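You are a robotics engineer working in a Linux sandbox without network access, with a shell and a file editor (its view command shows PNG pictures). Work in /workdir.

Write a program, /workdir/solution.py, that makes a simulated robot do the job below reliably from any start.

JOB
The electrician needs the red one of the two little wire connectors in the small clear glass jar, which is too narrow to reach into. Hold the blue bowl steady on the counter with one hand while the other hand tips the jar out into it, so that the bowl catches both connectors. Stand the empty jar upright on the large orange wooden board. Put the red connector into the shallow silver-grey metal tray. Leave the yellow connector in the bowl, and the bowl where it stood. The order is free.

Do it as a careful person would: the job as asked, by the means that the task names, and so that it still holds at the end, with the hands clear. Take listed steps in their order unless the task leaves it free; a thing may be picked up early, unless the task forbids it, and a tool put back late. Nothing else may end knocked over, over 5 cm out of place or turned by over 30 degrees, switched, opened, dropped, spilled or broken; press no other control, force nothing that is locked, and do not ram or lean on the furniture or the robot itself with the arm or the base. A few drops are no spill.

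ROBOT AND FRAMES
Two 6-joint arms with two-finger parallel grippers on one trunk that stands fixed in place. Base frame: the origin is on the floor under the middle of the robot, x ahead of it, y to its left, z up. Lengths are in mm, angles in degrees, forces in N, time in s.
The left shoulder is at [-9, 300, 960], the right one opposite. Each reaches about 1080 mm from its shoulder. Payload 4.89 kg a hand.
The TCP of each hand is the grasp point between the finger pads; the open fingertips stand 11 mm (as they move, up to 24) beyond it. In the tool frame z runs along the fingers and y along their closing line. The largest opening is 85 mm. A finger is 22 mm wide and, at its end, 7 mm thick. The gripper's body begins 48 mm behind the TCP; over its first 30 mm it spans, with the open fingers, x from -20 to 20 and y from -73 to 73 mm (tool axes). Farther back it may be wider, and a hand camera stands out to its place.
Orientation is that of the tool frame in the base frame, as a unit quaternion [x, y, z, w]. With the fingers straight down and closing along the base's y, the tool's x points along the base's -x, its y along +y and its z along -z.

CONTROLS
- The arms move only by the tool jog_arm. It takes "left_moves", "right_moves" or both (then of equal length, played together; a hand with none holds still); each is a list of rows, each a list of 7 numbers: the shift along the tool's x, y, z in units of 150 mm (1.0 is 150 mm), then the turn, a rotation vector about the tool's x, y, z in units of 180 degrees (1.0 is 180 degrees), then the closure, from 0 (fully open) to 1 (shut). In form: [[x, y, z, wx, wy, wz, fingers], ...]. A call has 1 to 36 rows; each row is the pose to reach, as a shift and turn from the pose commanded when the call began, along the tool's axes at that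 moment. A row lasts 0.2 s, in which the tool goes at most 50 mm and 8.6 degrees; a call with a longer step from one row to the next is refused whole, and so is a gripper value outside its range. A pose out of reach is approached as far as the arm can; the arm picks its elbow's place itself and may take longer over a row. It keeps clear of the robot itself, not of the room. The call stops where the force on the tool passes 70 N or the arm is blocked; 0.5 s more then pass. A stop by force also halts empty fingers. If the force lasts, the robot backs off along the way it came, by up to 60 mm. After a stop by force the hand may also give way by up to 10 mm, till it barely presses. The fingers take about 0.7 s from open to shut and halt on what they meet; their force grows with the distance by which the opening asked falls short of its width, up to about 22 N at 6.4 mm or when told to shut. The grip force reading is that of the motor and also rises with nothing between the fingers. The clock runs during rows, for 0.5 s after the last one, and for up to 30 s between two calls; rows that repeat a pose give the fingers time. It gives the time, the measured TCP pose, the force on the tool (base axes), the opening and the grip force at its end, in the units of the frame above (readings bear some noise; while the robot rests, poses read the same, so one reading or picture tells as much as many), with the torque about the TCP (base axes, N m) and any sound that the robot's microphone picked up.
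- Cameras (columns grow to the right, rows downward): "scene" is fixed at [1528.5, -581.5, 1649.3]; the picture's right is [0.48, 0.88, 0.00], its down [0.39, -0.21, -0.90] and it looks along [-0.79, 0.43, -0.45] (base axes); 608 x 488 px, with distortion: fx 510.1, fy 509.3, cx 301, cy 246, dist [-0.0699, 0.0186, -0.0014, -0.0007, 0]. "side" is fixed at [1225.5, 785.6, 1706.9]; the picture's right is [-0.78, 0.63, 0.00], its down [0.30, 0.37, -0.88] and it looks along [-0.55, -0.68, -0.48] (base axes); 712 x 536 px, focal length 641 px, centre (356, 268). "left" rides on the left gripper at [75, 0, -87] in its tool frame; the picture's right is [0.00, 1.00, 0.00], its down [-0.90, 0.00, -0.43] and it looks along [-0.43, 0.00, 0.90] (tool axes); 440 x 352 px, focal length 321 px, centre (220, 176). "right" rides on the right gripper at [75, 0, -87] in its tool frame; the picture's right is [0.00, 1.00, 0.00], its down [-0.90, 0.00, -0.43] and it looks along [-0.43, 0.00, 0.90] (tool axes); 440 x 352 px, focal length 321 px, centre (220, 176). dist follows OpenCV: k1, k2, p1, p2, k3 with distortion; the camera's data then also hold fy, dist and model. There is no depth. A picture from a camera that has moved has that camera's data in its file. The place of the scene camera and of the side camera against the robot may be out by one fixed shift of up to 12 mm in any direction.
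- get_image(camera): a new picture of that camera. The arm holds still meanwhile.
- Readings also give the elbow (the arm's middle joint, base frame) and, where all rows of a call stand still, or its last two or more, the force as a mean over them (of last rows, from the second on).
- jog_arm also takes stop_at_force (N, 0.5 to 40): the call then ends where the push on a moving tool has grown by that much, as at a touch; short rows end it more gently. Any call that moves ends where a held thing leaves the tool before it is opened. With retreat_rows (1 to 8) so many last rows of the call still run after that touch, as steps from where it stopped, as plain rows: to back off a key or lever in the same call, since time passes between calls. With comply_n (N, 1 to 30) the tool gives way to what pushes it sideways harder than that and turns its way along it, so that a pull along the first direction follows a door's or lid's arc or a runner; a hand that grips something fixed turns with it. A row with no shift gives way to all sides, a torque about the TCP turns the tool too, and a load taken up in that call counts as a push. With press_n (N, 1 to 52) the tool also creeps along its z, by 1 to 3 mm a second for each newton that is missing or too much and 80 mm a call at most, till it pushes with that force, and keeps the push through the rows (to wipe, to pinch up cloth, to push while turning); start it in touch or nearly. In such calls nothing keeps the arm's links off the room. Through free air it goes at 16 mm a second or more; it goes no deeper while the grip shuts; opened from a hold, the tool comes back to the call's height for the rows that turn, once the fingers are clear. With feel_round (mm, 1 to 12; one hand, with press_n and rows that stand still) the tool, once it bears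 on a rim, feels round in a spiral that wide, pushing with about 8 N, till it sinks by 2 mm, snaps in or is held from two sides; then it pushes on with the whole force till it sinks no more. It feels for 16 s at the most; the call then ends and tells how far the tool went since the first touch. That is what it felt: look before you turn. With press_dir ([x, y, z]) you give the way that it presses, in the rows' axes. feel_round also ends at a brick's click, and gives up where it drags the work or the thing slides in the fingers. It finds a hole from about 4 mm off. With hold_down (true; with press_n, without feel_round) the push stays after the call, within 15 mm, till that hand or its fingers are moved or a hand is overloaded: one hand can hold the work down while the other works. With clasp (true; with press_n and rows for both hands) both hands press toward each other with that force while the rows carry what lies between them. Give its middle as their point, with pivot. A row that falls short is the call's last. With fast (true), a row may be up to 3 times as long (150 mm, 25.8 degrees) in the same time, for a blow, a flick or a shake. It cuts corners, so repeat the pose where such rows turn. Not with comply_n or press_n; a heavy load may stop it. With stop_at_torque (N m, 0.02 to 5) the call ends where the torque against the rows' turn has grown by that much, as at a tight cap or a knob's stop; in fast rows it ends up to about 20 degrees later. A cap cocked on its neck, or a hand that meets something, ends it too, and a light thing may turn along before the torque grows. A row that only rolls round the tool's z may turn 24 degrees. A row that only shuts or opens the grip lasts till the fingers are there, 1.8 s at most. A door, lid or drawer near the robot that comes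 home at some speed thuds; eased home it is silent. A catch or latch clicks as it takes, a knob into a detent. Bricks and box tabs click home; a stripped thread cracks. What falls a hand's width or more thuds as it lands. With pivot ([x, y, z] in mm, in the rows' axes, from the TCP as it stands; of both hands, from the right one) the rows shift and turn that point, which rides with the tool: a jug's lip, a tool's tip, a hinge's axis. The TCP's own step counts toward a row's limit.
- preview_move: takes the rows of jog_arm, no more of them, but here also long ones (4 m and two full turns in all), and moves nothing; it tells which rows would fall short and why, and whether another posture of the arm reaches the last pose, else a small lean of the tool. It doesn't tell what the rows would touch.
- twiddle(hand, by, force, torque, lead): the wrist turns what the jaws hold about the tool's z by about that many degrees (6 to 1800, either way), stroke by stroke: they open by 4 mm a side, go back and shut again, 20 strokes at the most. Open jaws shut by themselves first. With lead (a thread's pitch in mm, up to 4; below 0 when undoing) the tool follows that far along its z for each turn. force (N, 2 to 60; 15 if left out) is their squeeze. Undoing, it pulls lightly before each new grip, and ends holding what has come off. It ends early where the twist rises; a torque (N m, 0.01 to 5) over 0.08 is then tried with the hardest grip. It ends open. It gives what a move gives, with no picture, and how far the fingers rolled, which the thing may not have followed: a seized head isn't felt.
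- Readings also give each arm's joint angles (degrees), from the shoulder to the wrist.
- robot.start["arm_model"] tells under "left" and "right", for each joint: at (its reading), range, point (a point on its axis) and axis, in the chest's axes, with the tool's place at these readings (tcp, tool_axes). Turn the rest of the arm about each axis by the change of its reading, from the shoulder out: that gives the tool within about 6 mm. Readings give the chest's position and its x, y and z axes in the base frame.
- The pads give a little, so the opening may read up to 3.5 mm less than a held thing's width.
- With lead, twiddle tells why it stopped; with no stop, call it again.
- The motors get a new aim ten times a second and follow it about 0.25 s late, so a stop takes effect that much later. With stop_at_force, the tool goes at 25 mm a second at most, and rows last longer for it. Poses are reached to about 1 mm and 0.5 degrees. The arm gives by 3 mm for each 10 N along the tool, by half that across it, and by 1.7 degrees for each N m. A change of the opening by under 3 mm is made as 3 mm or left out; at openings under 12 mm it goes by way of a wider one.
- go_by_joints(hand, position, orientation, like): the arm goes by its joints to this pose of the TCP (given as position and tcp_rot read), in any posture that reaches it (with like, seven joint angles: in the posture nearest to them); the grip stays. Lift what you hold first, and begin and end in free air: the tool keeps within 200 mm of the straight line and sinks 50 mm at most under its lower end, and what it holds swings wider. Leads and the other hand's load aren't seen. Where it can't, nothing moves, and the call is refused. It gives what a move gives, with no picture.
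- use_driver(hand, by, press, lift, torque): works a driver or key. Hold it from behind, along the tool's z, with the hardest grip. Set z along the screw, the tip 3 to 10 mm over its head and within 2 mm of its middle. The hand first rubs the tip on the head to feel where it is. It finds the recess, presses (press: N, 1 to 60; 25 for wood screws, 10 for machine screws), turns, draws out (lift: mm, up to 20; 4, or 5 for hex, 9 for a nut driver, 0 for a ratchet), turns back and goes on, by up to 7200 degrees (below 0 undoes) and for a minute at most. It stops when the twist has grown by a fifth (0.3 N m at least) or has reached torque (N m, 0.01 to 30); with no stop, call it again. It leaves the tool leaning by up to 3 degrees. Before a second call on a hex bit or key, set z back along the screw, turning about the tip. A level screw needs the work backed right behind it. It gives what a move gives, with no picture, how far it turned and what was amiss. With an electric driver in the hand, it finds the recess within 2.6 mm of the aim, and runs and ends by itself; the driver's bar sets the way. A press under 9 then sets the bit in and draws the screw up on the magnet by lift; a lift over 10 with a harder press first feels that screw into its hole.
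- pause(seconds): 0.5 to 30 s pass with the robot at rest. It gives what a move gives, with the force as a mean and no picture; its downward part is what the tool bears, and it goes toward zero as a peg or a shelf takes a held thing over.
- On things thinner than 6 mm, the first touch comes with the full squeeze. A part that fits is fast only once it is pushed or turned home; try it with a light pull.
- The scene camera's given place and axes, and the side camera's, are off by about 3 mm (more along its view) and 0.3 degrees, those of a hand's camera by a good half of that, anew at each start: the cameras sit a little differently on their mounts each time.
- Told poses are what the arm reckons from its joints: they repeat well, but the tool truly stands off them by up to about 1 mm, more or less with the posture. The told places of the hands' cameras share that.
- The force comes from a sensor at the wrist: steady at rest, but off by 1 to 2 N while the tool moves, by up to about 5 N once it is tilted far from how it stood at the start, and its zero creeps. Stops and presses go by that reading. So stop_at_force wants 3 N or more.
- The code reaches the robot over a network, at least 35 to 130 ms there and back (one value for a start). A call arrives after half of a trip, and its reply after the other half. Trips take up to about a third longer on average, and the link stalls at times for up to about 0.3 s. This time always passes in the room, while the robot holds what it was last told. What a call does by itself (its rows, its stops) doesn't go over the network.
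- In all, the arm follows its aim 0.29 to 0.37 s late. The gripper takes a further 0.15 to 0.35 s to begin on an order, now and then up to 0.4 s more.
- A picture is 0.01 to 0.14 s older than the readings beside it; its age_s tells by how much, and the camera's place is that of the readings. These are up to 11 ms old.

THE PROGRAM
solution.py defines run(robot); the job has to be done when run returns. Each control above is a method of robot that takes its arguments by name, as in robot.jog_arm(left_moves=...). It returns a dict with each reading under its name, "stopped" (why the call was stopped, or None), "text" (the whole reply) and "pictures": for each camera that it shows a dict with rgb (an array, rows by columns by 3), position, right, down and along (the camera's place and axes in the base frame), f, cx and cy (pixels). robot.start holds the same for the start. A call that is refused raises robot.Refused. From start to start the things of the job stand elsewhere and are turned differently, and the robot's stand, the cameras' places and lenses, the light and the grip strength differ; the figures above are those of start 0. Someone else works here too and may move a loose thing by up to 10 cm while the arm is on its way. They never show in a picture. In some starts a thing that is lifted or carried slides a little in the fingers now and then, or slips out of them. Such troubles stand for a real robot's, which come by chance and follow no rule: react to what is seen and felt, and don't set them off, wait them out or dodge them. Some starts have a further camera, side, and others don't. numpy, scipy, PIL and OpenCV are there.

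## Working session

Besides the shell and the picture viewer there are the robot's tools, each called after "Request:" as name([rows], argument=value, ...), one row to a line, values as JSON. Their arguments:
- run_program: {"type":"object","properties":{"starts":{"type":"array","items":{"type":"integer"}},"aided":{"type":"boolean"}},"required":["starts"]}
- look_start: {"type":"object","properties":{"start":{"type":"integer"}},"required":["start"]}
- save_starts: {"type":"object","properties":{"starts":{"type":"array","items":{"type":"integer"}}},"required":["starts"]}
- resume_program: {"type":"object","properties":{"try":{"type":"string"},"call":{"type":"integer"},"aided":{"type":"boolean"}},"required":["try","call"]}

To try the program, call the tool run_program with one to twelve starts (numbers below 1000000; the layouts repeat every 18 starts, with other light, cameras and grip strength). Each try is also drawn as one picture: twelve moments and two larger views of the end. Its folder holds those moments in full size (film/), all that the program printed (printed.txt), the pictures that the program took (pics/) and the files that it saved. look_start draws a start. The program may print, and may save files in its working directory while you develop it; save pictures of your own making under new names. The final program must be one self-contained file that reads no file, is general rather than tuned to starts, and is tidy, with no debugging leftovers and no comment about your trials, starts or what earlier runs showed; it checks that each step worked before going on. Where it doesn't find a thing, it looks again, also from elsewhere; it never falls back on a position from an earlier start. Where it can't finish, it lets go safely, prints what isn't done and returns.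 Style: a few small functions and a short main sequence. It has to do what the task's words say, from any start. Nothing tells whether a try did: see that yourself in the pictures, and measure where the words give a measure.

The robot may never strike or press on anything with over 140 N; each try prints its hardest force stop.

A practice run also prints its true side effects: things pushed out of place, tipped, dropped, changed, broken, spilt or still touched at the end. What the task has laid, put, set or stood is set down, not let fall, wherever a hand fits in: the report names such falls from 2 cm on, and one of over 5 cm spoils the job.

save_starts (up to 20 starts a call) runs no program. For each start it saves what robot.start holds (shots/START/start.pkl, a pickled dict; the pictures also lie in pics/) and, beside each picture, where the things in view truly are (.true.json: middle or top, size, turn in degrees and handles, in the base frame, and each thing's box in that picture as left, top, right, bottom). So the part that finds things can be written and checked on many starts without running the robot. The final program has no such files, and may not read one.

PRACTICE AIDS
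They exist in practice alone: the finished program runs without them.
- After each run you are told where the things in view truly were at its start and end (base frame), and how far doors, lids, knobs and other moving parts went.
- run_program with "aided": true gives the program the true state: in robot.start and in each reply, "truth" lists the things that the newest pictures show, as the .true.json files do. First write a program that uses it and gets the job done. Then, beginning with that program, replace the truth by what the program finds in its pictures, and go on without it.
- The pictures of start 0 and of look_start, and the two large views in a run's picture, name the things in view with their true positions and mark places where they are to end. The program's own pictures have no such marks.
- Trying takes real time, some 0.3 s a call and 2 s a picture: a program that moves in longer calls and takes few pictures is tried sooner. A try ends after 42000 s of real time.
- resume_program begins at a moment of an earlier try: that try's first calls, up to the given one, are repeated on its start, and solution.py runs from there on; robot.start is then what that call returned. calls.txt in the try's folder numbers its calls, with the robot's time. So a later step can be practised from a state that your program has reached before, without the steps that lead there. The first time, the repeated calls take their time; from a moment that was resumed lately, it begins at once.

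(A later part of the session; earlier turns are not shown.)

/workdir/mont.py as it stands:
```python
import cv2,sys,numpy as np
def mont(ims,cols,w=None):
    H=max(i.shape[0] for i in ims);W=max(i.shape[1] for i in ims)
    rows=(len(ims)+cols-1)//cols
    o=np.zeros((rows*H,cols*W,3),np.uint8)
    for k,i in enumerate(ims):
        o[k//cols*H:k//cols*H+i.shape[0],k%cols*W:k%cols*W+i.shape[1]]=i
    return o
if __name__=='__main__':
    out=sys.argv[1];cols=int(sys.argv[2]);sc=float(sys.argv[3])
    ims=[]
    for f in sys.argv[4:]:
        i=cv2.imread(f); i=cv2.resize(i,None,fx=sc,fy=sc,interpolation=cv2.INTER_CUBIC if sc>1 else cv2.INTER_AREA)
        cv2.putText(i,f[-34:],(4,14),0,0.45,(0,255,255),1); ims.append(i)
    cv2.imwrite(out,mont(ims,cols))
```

View /workdir/v/a.png

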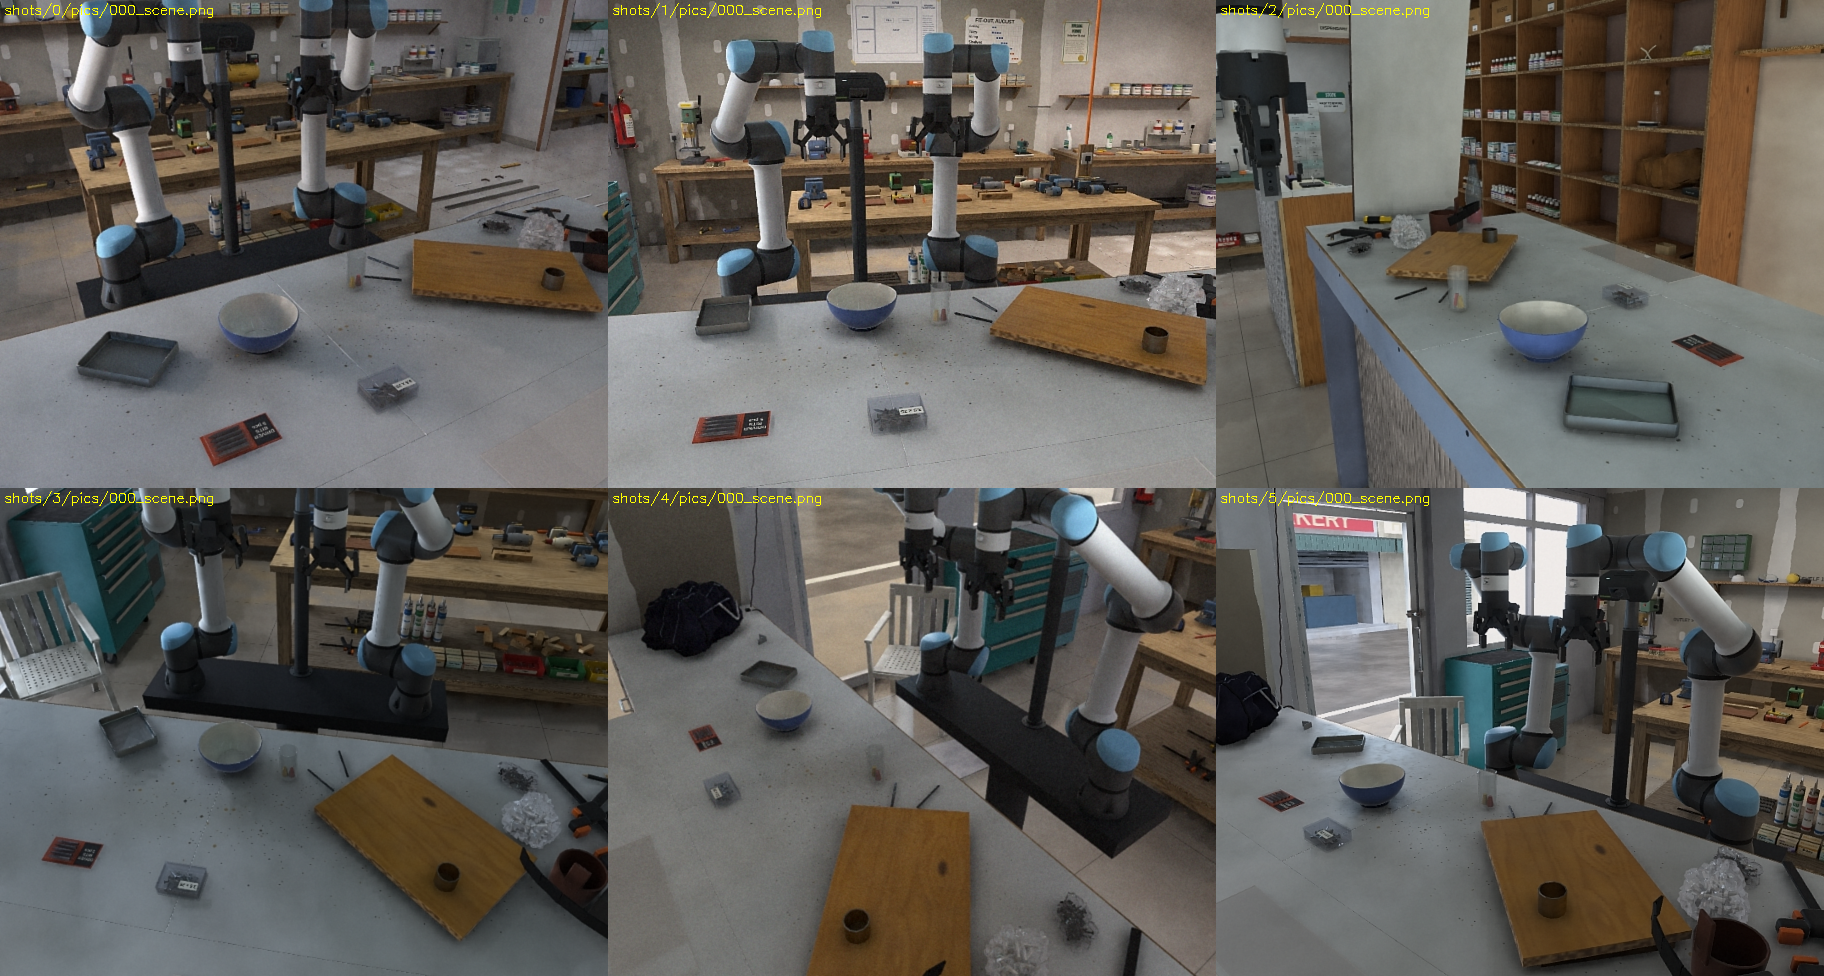

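View /workdir/v/b.png

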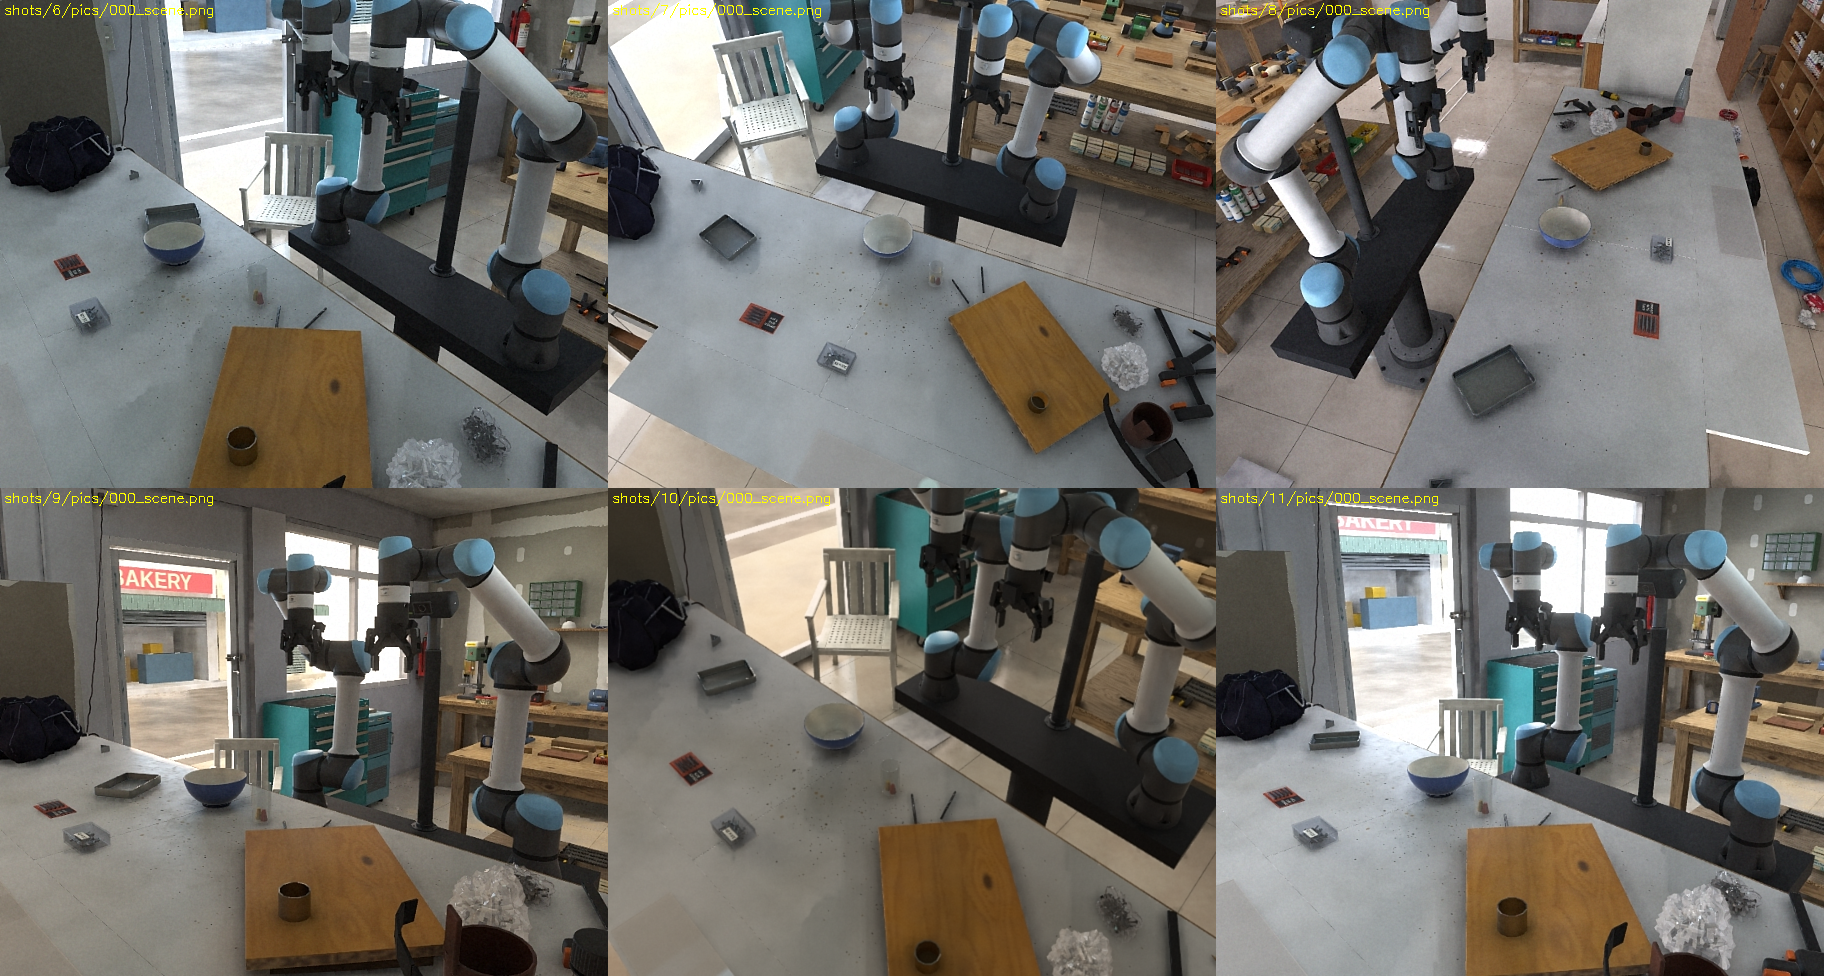

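View /workdir/v/c.png

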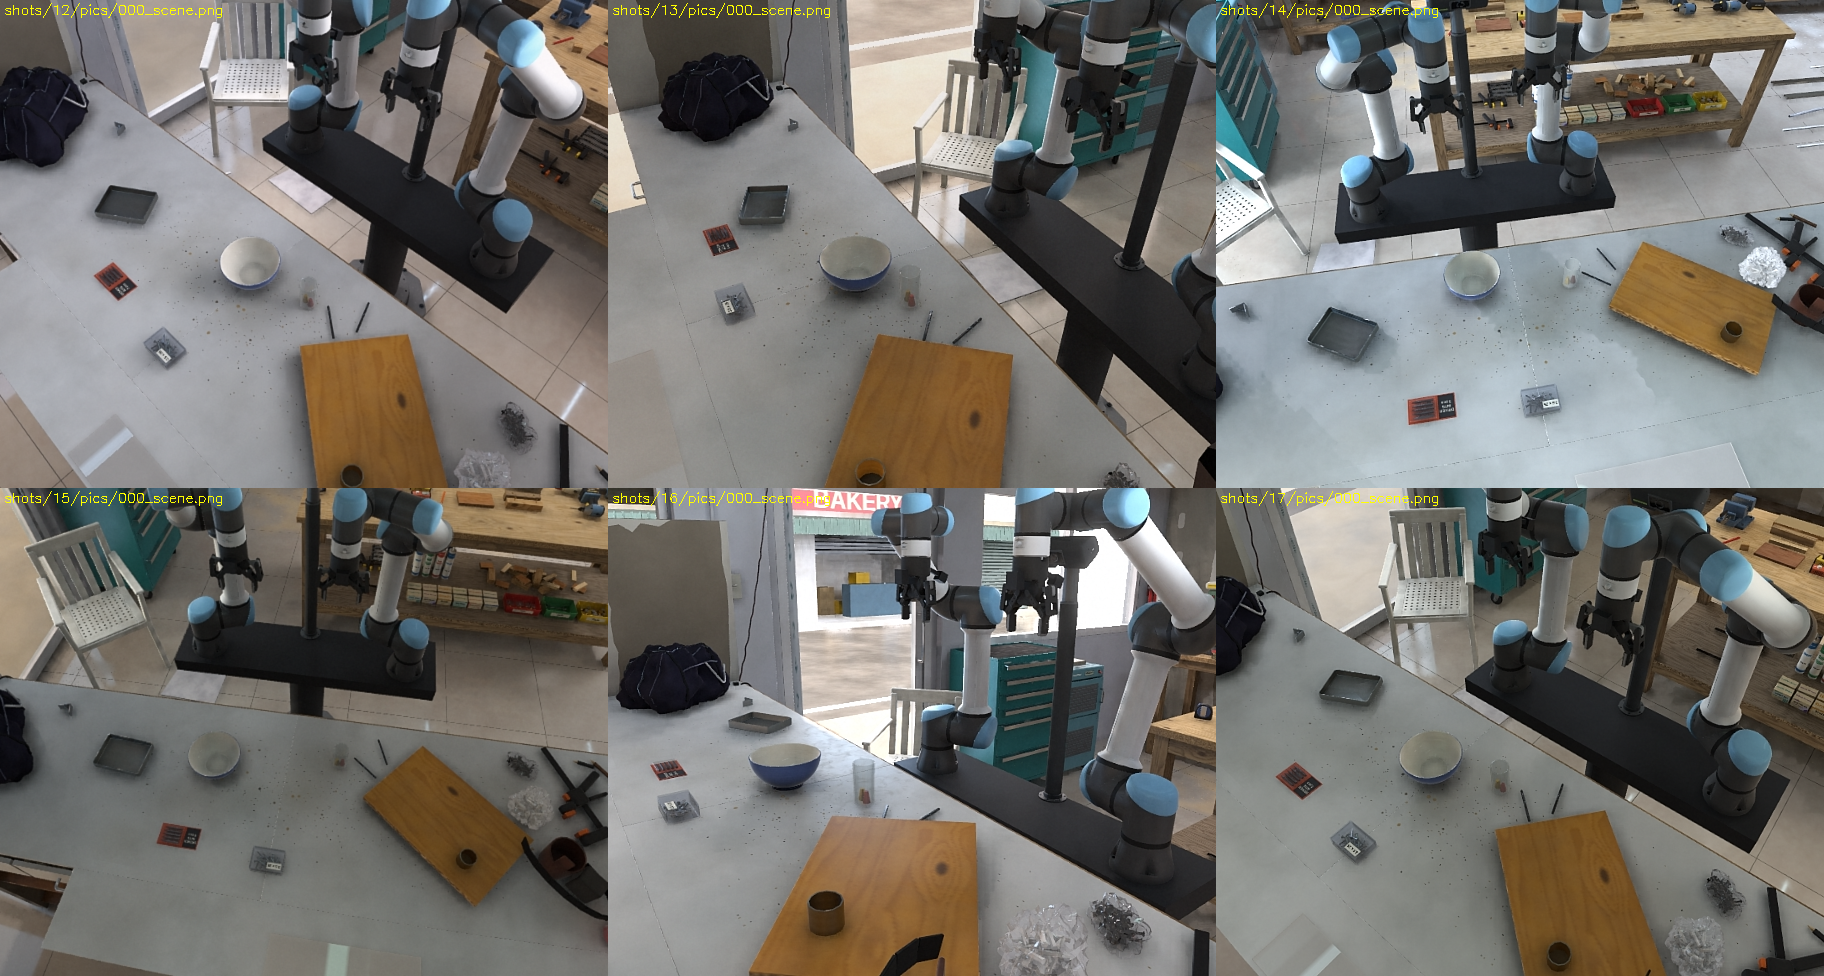

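```bash
cd /workdir; cat > z.py <<'E'
import cv2,json,numpy as np
from mont import mont
ims=[]
for i in range(0,18,2):
    for c in ('side','left'):
        im=cv2.imread(f'shots/{i}/pics/000_{c}.png')
        T=[t for t in json.load(open(f'shots/{i}/pics/000_{c}.true.json'))['things'] if t['name']=='small jar']
        if not T: continue
        b=T[0]['box'];x=(b[0]+b[2])//2;y=(b[1]+b[3])//2
        p=cv2.getRectSubPix(im,(80,80),(x,y))
        ims.append(cv2.resize(p,None,fx=3.5,fy=3.5,interpolation=cv2.INTER_CUBIC))
cv2.imwrite('v/a.png',mont(ims,6))
a=cv2.imread('shots/2/pics/000_scene.png')[0:220,0:160]
b=cv2.imread('shots/13/pics/000_scene.png')[0:220,400:560]
c=cv2.imread('shots/16/pics/000_scene.png')[0:220,340:500]
cv2.imwrite('v/b.png',cv2.convertScaleAbs(cv2.resize(np.hstack([a,b,c]),None,fx=3,fy=3,interpolation=cv2.INTER_CUBIC),alpha=1.8))
E
python3 z.py
```

```text
(no output)
```

View /workdir/v/a.png

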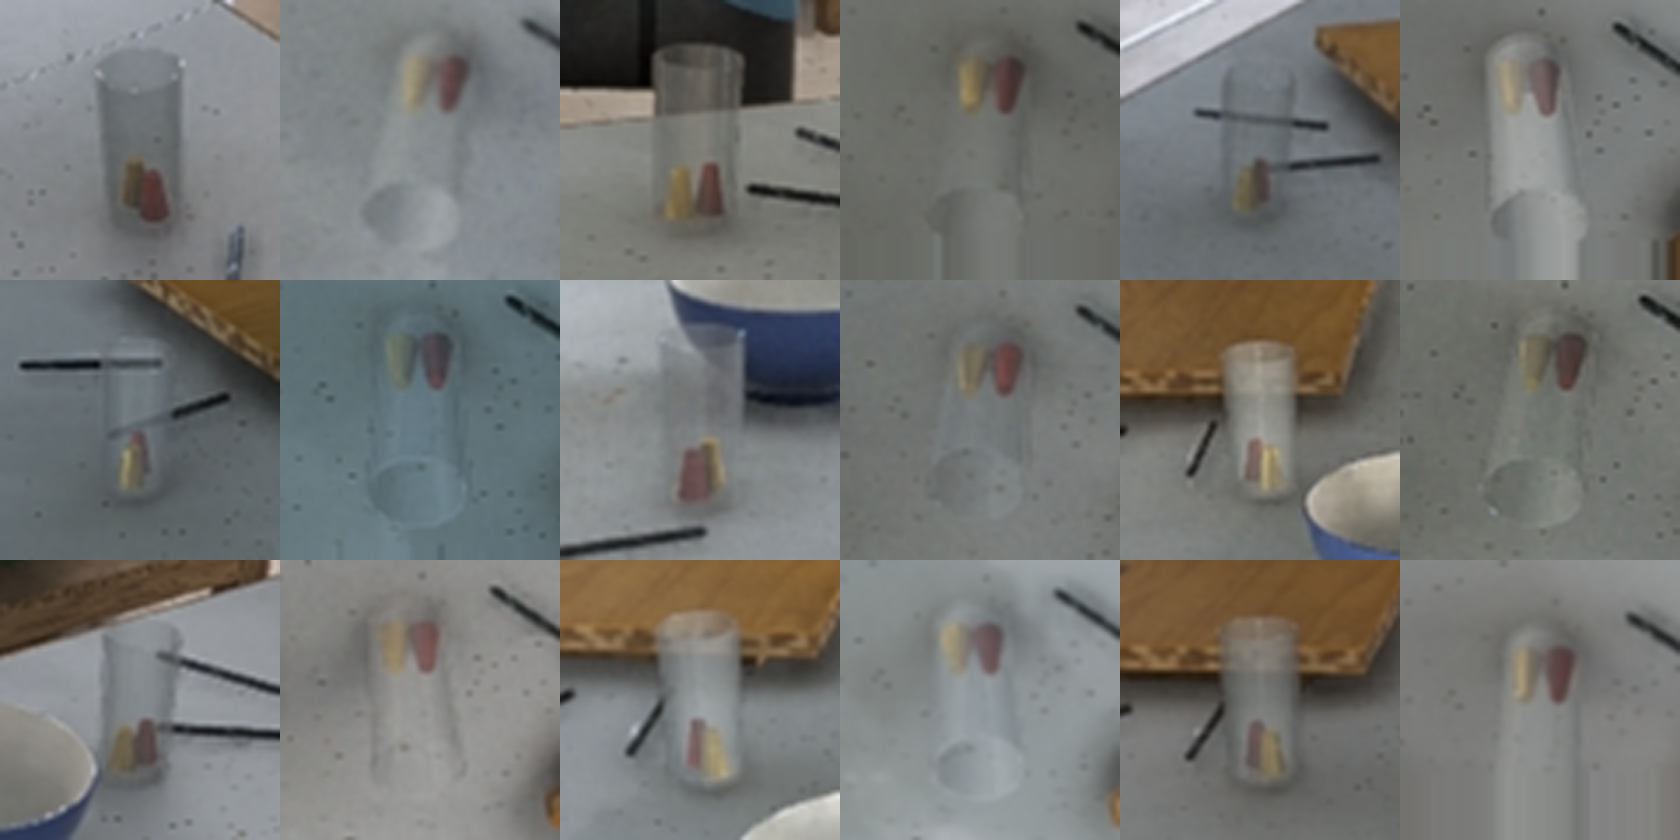

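View /workdir/v/b.png

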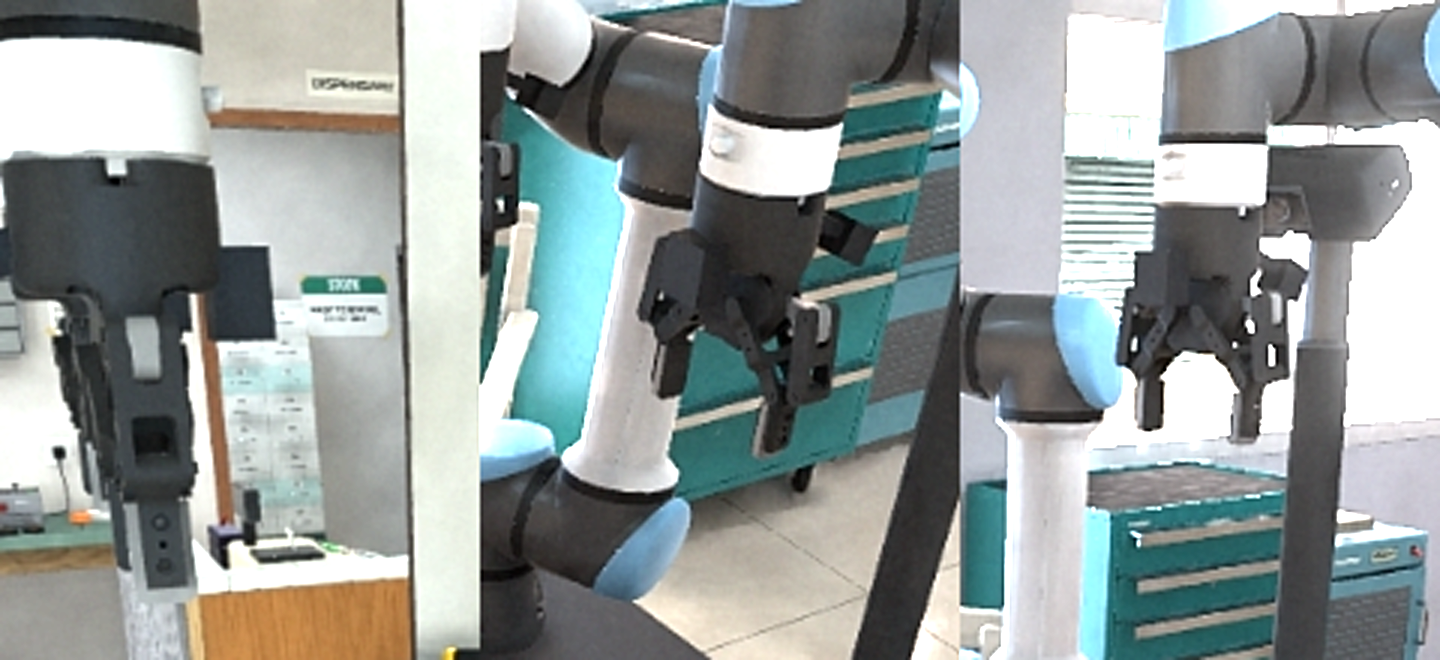

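```bash
cd /workdir; cat > solution.py <<'E'
import pickle, time
import numpy as np
from scipy.spatial.transform import Rotation as Rot

DOWN = np.diag([-1.0, 1.0, -1.0])
def aim(yaw, lean):
    return Rot.from_euler('ZY', [yaw, -lean], degrees=True).as_matrix() @ DOWN

def run(robot):
    st = {'r': robot.start}
    log = []
    T = {}
    for t in robot.start['truth']:
        T.setdefault(t['name'], []).append(t)
    def pose(h):
        return np.array(st['r'][h + '_position']), Rot.from_quat(st['r'][h + '_tcp_rot']).as_matrix()
    def move(goals, grip=0.0):
        n = 1
        for h, (p, R) in goals.items():
            p0, R0 = pose(h)
            n = max(n, np.linalg.norm(p - p0) / 40, np.degrees(np.linalg.norm(Rot.from_matrix(R0.T @ R).as_rotvec())) / 7)
        n = int(np.ceil(n))
        kw = {}
        for h, (p, R) in goals.items():
            p0, R0 = pose(h)
            d = R0.T @ (p - p0) / 150; w = Rot.from_matrix(R0.T @ R).as_rotvec() / np.pi
            kw[h + '_moves'] = [[*(d * k / n), *(w * k / n), grip] for k in range(1, n + 1)]
        st['r'] = robot.jog_arm(**kw)
        print(st['r']['text'], list(st['r'].keys()), list(st['r'].get('pictures', {})))
    def look(c, tag):
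        r = robot.get_image(camera=c)
        print(tag, list(r.keys()), r['text'])
        log.append((tag, r['pictures'][c], r.get('truth')))
    move({'left': (np.array([620, 250, 1380.]), aim(0, 0)), 'right': (np.array([620, -330, 1380.]), aim(0, 0))})
    look('left', 'survey'); look('right', 'survey')
    jar = np.array(T['small jar'][0]['centre']); bowl = np.array(T['cereal bowl'][0]['centre']); tray = np.array(T['drip tray'][0]['centre'])
    R = aim(0, 50)
    move({'left': (jar + [0, 0, 12] - 130 * R[:, 2], R), 'right': (tray + [0, 0, 150], aim(0, 0))})
    look('left', 'jar'); look('right', 'tray')
    move({'left': (jar + [0, 0, 12] - 65 * R[:, 2], R)})
    look('left', 'jar2'); look('scene', 'x'); look('side', 'x')
    move({'left': (np.array([500, 300, 1380.]), aim(0, 0))})
    move({'right': (bowl + [0, 0, 130], aim(20, 10))})
    look('right', 'bowl')
    for g in (0.3, 0.6, 0.8, 1.0):
        st['r'] = robot.jog_arm(right_moves=[[0, 0, 0, 0, 0, 0, g]])
        print(g, st['r']['right_opening'], st['r']['right_grasp_force'], st['r']['time'])
        look('right', 'g%s' % g)
    print(robot.preview_move(right_moves=[[0, 0, 3, 0, 0, 0, 0]])['text'])
    pickle.dump(log, open('log.pkl', 'wb'))
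E
```

```text
(no output)
```

Request:
run_program(starts=[0], aided=true)

```text
start 0: the program ran to its end; ended at 22 s after 22 calls; force stops 0; side effects: none; picture: runs/002_start0/film.png
truly, at the start (base frame, mm): cereal bowl middle [799.0, -277.0, 1094.0], turned 38.0 degrees; small jar middle [710.0, 0.0, 1103.0], turned -90.0 degrees; veneered shelf board middle [848.0, 305.0, 1084.0], turned -130.0 degrees; wire connector middle [710.0, 8.0, 1076.0], turned -90.0 degrees; drip tray middle [739.0, -510.0, 1071.0], turned 49.0 degrees; wire connector middle [710.0, -8.0, 1076.0], turned -90.0 degrees; drill bit middle [648.0, 123.0, 1063.0], turned -160.0 degrees
truly, at the end (base frame, mm): cereal bowl middle [799.0, -277.0, 1094.0], turned 38.0 degrees; small jar middle [710.0, 0.0, 1103.0], turned -90.0 degrees; veneered shelf board middle [848.0, 305.0, 1084.0], turned -130.0 degrees; wire connector middle [710.0, 8.0, 1076.0], turned -90.0 degrees; drip tray middle [739.0, -510.0, 1071.0], turned 49.0 degrees; wire connector middle [710.0, -8.0, 1076.0], turned -90.0 degrees; bit pack middle [1000.0, -400.0, 1065.0], turned -90.0 degrees; screw case middle [1030.0, -150.0, 1074.0], turned -90.0 degrees; drill bit middle [648.0, 123.0, 1063.0], turned -160.0 degrees; drill bit middle [711.0, 76.0, 1063.0], turned -130.0 degrees; screw bag middle [639.0, 532.0, 1080.0], turned -125.0 degrees
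ight_position: [739.8, -509.0, 1220.8]
right_tcp_rot: [-0.001, 1.0, 0.0, 0.0]
right_contact_force: [0.4, -0.5, 0.1]
right_wrist_torque: [0.09, 0.03, -0.01]
right_opening: 85.2
right_grasp_force: 0.1
right_joint angles: [-18.7, 28.4, 0.0, 42.4, 70.8, 90.0, -18.8]
right_elbow: [253.0, -477.9, 1334.0]
left joints allow a turn about the tool's z of: [170.0, -170.0]
chest position: [0.0, 0.0, 960.2]
chest axes: [[1.0, 0.0, 0.0], [0.0, 1.0, 0.0], [0.0, 0.0, 1.0]] ['stopped', 'text', 'time', 'left_position', 'left_tcp_rot', 'left_contact_force', 'left_wrist_torque', 'left_opening', 'left_grasp_force', 'left_joint angles', 'left_elbow', 'right_position', 'right_tcp_rot', 'right_contact_force', 'right_wrist_torque', 'right_opening', 'right_grasp_force', 'right_joint angles', 'right_elbow', "left joints allow a turn about the tool's z of", 'chest position', 'chest axes', 'truth', 'pictures'] []
time: 15.2
left_position: [503.9, 299.6, 1382.0]
left_tcp_rot: [0.003, 1.0, 0.002, -0.001]
left_contact_force: [0.7, -0.4, -0.2]
left_wrist_torque: [0.04, 0.1, 0.02]
left_opening: 85.2
left_grasp_force: 0.1
left_joint angles: [-1.6, 4.2, 0.0, 48.0, 52.1, 90.2, -2.0]
left_elbow: [91.1, 413.9, 1384.0]
right_position: [799.1, -279.4, 1223.6]
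right_tcp_rot: [-0.171, 0.981, 0.015, 0.086]
right_contact_force: [0.4, 0.0, 0.2]
right_wrist_torque: [0.0, 0.04, 0.0]
right_opening: 85.2
right_grasp_force: 0.1
right_joint angles: [-0.6, 32.5, 0.0, 38.5, 80.5, 86.6, -20.0]
right_elbow: [289.1, -415.0, 1317.8]
right joints allow a turn about the tool's z of: [190.0, -150.0]
chest position: [0.0, 0.0, 960.2]
chest axes: [[1.0, 0.0, 0.0], [0.0, 1.0, 0.0], [0.0, 0.0, 1.0]] ['stopped', 'text', 'time', 'left_position', 'left_tcp_rot', 'left_contact_force', 'left_wrist_torque', 'left_opening', 'left_grasp_force', 'left_joint angles', 'left_elbow', 'right_position', 'right_tcp_rot', 'right_contact_force', 'right_wrist_torque', 'right_opening', 'right_grasp_force', 'right_joint angles', 'right_elbow', "right joints allow a turn about the tool's z of", 'chest position', 'chest axes', 'truth', 'pictures'] []
bowl ['stopped', 'text', 'taken', 'truth', 'pictures'] taken
0.3 59.2 0.0 17.5
g0.3 ['stopped', 'text', 'taken', 'truth', 'pictures'] taken
0.6 34.0 0.1 18.9
g0.6 ['stopped', 'text', 'taken', 'truth', 'pictures'] taken
0.8 17.2 0.1 20.2
g0.8 ['stopped', 'text', 'taken', 'truth', 'pictures'] taken
1.0 0.0 17.3 21.7
g1.0 ['stopped', 'text', 'taken', 'truth', 'pictures'] taken
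every row is in reach
```

```bash
cd /workdir; ls runs/002_start0 runs/002_start0/pics; cat runs/002_start0/calls.txt | cut -c1-200; grep -E "^(time|left_pos|right_pos|left_tcp)" runs/002_start0/printed.txt; python3 mont.py v/a.png 4 1 runs/002_start0/pics/*_{left,right}.png
```

```text
runs/002_start0:
calls.txt
film
film.png
log.pkl
pics
printed.txt
solution.py

runs/002_start0/pics:
000_left.json
000_left.png
000_right.json
000_right.png
000_scene.json
000_scene.png
000_side.json
000_side.png
002_left.json
002_left.png
003_right.json
003_right.png
006_left.json
006_left.png
007_right.json
007_right.png
009_left.json
009_left.png
010_scene.json
010_scene.png
011_side.json
011_side.png
015_right.json
015_right.png
017_right.json
017_right.png
019_right.json
019_right.png
021_right.json
021_right.png
024_right.json
024_right.png
1 3.3 s jog_arm
2 3.4 s get_image
3 3.4 s get_image
4 6.6 s jog_arm
5 6.6 s get_image
6 6.7 s get_image
7 8.6 s jog_arm
8 8.7 s get_image
9 8.7 s get_image
10 8.8 s get_image
11 12.5 s jog_arm
12 15.2 s jog_arm
13 15.2 s get_image
14 17.5 s jog_arm
15 17.6 s get_image
16 18.9 s jog_arm
17 18.9 s get_image
18 20.2 s jog_arm
19 20.2 s get_image
20 21.7 s jog_arm
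21 21.8 s get_image
22 21.8 s preview_move
time: 3.3
left_position: [619.4, 249.8, 1380.0]
left_tcp_rot: [-0.001, 1.0, 0.0, 0.0]
right_position: [618.8, -329.8, 1380.9]
time: 6.6
left_position: [610.6, 0.9, 1198.2]
left_tcp_rot: [-0.001, 0.906, -0.001, 0.423]
right_position: [739.6, -508.8, 1220.8]
time: 8.6
left_position: [659.5, -0.5, 1156.9]
left_tcp_rot: [-0.002, 0.906, 0.0, 0.423]
right_position: [740.2, -509.3, 1220.5]
time: 12.5
left_position: [503.6, 299.5, 1382.3]
left_tcp_rot: [0.003, 1.0, 0.002, -0.001]
right_position: [739.8, -509.0, 1220.8]
time: 15.2
left_position: [503.9, 299.6, 1382.0]
left_tcp_rot: [0.003, 1.0, 0.002, -0.001]
right_position: [799.1, -279.4, 1223.6]
```

View /workdir/v/a.png

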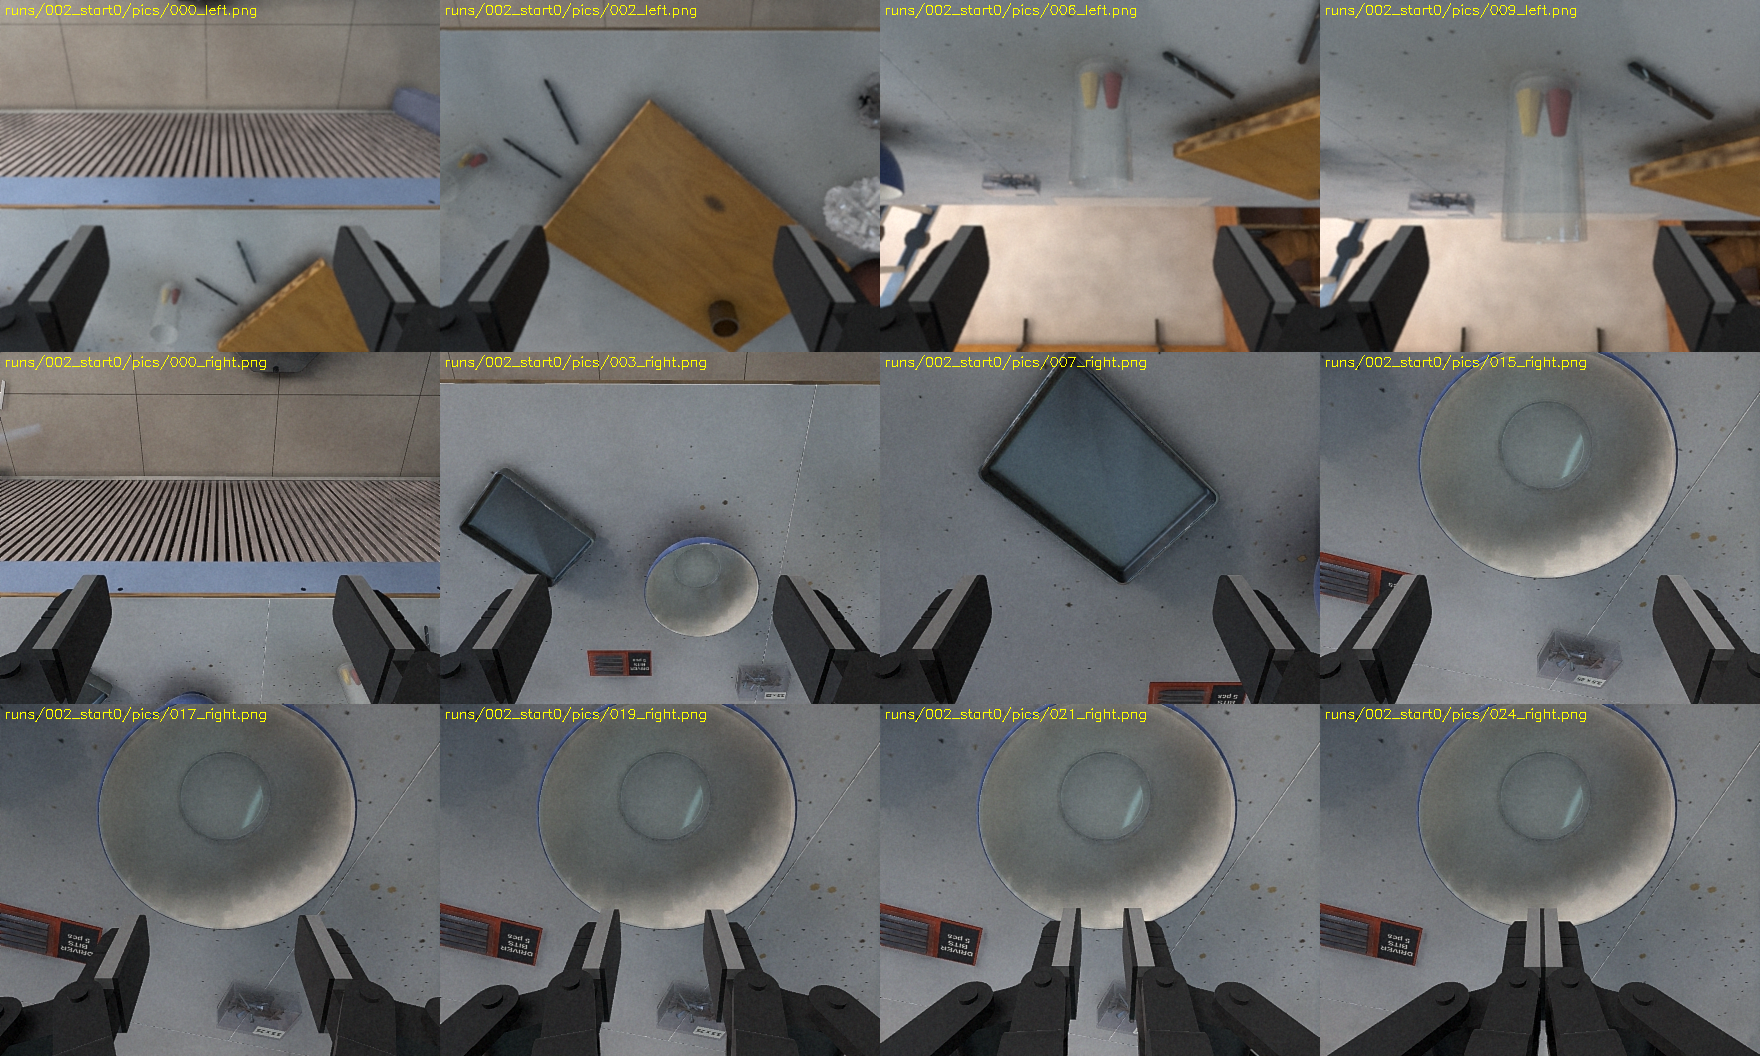

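```bash
cd /workdir; cat > kin.py <<'E'
import pickle, json, glob, numpy as np
from scipy.spatial.transform import Rotation as Rot
S0=pickle.load(open('/workdir/shots/0/start.pkl','rb'))
DOWN=np.diag([-1.,1,-1])
def rot(ax,deg): return Rot.from_rotvec(np.radians(deg)*np.asarray(ax,float)).as_matrix()
X,Y,Z=np.eye(3)
def aim(yaw,lean=0,side=0,roll=0): return rot(Z,yaw)@rot(X,side)@rot(Y,-lean)@DOWN@rot(Z,roll)
def rod(a,t):
    K=np.array([[0,-a[2],a[1]],[a[2],0,-a[0]],[-a[1],a[0],0]]);return np.eye(3)+np.sin(t)*K+(1-np.cos(t))*K@K
class Arm:
    def __init__(s,h):
        m=S0['arm_model'][h];k=[0,1,3,4,5,6]
        s.at=np.array(m['at'])[k];s.rng=np.array(m['range'])[k];s.pt=np.array(m['point'])[k]+[0,0,960];s.ax=np.array(m['axis'])[k]
        s.tcp=np.array(m['tcp'])+[0,0,960];s.R=np.array(m['tool_axes']).T
    def fk(s,q):
        R=np.eye(3);t=np.zeros(3);P=[];A=[]
        for i in range(6):
            P.append(R@s.pt[i]+t);A.append(R@s.ax[i])
            r=rod(s.ax[i],np.radians(q[i]-s.at[i]))
            t=R@(s.pt[i]-r@s.pt[i])+t;R=R@r
        return R@s.tcp+t,R@s.R,np.array(P),np.array(A)
    def ik(s,p,R,q=None,n=60):
        q=s.at.copy() if q is None else q.copy()
        for _ in range(n):
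            t,M,P,A=s.fk(q)
            e=np.r_[p-t,200*Rot.from_matrix(R@M.T).as_rotvec()]
            if np.linalg.norm(e)<.3: break
            J=np.r_[np.cross(A,t-P).T,200*A.T]
            d=np.degrees(J.T@np.linalg.solve(J@J.T+25*np.eye(6),e))
            q=np.clip(q+d*min(1,15/np.abs(d).max()),*s.rng.T)
        return q,np.linalg.norm(e)
ARM={h:Arm(h) for h in('left','right')}
def seg(a,b,r,n): return [(*(np.array(a)+(np.array(b)-np.array(a))*t),r) for t in np.linspace(0,1,n)]
def gripper(op):
    ang=np.interp(op,[0,44,85],[.8,.42,0]);c,s_=np.cos(ang),np.sin(ang)
    fy,fz=13.2+55*c-37.5*s_,60.9+55*s_+37.5*c-138.4
    cy,cz=30.6+31.5*c+3.76*s_,54.9+31.5*s_-3.76*c-138.4
    o=[]
    for sg in(1,-1):
        for x in(-7,7):
            o+=seg((x,sg*(op/2+4),fz+13),(x,sg*(op/2+4),fz+47),4.5,6)
            o+=seg((x,sg*fy,fz),(x,sg*cy,cz),8,6)+seg((x,sg*fy,fz),(x,sg*(op/2+6),fz+10),7,3)+seg((x,sg*30,-83),(x,sg*cy,cz),8,4)
        for x in(-14,14): o+=seg((x,sg*13,-77),(x,sg*(fy-18),fz+6),6,6)
    o+=seg((0,0,-100),(0,0,-240),42,6)+[(80,0,-95,24),(55,0,-110,18),(-48,0,-95,22)]
    return np.array(o)
def spheres(h,q,op):
    t,R,P,A=ARM[h].fk(q)
    g=gripper(op);g=np.c_[g[:,:3]@R.T+t,g[:,3]]
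    w=t-242*R[:,2]; lat=A[1]*np.sign((P[1]-P[0])@A[1])
    a=seg(w,P[4],50,3)+seg(P[4],P[3],52,4)+seg(P[3],P[2]+lat*120,48,10)+seg(P[2]+lat*120,P[2],62,3)+seg(P[2],P[1],58,8)
    return g,np.array(a)
def gap(a,b): return (np.linalg.norm(a[:,None,:3]-b[None,:,:3],axis=2)-a[:,None,3]-b[None,:,3]).min()
def layouts():
    out=[]
    for i in range(18):
        T={}
        for f in glob.glob(f'/workdir/shots/{i}/pics/*.true.json'):
            for t in json.load(open(f))['things']: T[t['name']]=np.array(t['centre'])
        out.append(T)
    return out
E
cat > prof.py <<'E'
import pickle,numpy as np,cv2
from mont import mont
ims=[]
for i,c,B in((2,'scene',(747,-166)),(16,'scene',(802,28)),(9,'scene',(707,-115))):
    p=pickle.load(open(f'shots/{i}/start.pkl','rb'))['pictures'][c]
    import json
    b=[t for t in json.load(open(f'shots/{i}/pics/000_{c}.true.json'))['things'] if 'bowl' in t['name']][0]['box']
    im=p['rgb'][b[1]-5:b[3]+5,b[0]-5:b[2]+5,::-1]
    ims.append(cv2.resize(im,None,fx=6,fy=6,interpolation=cv2.INTER_CUBIC))
cv2.imwrite('v/a.png',mont(ims,3))
E
python3 prof.py
```

```text
(no output)
```

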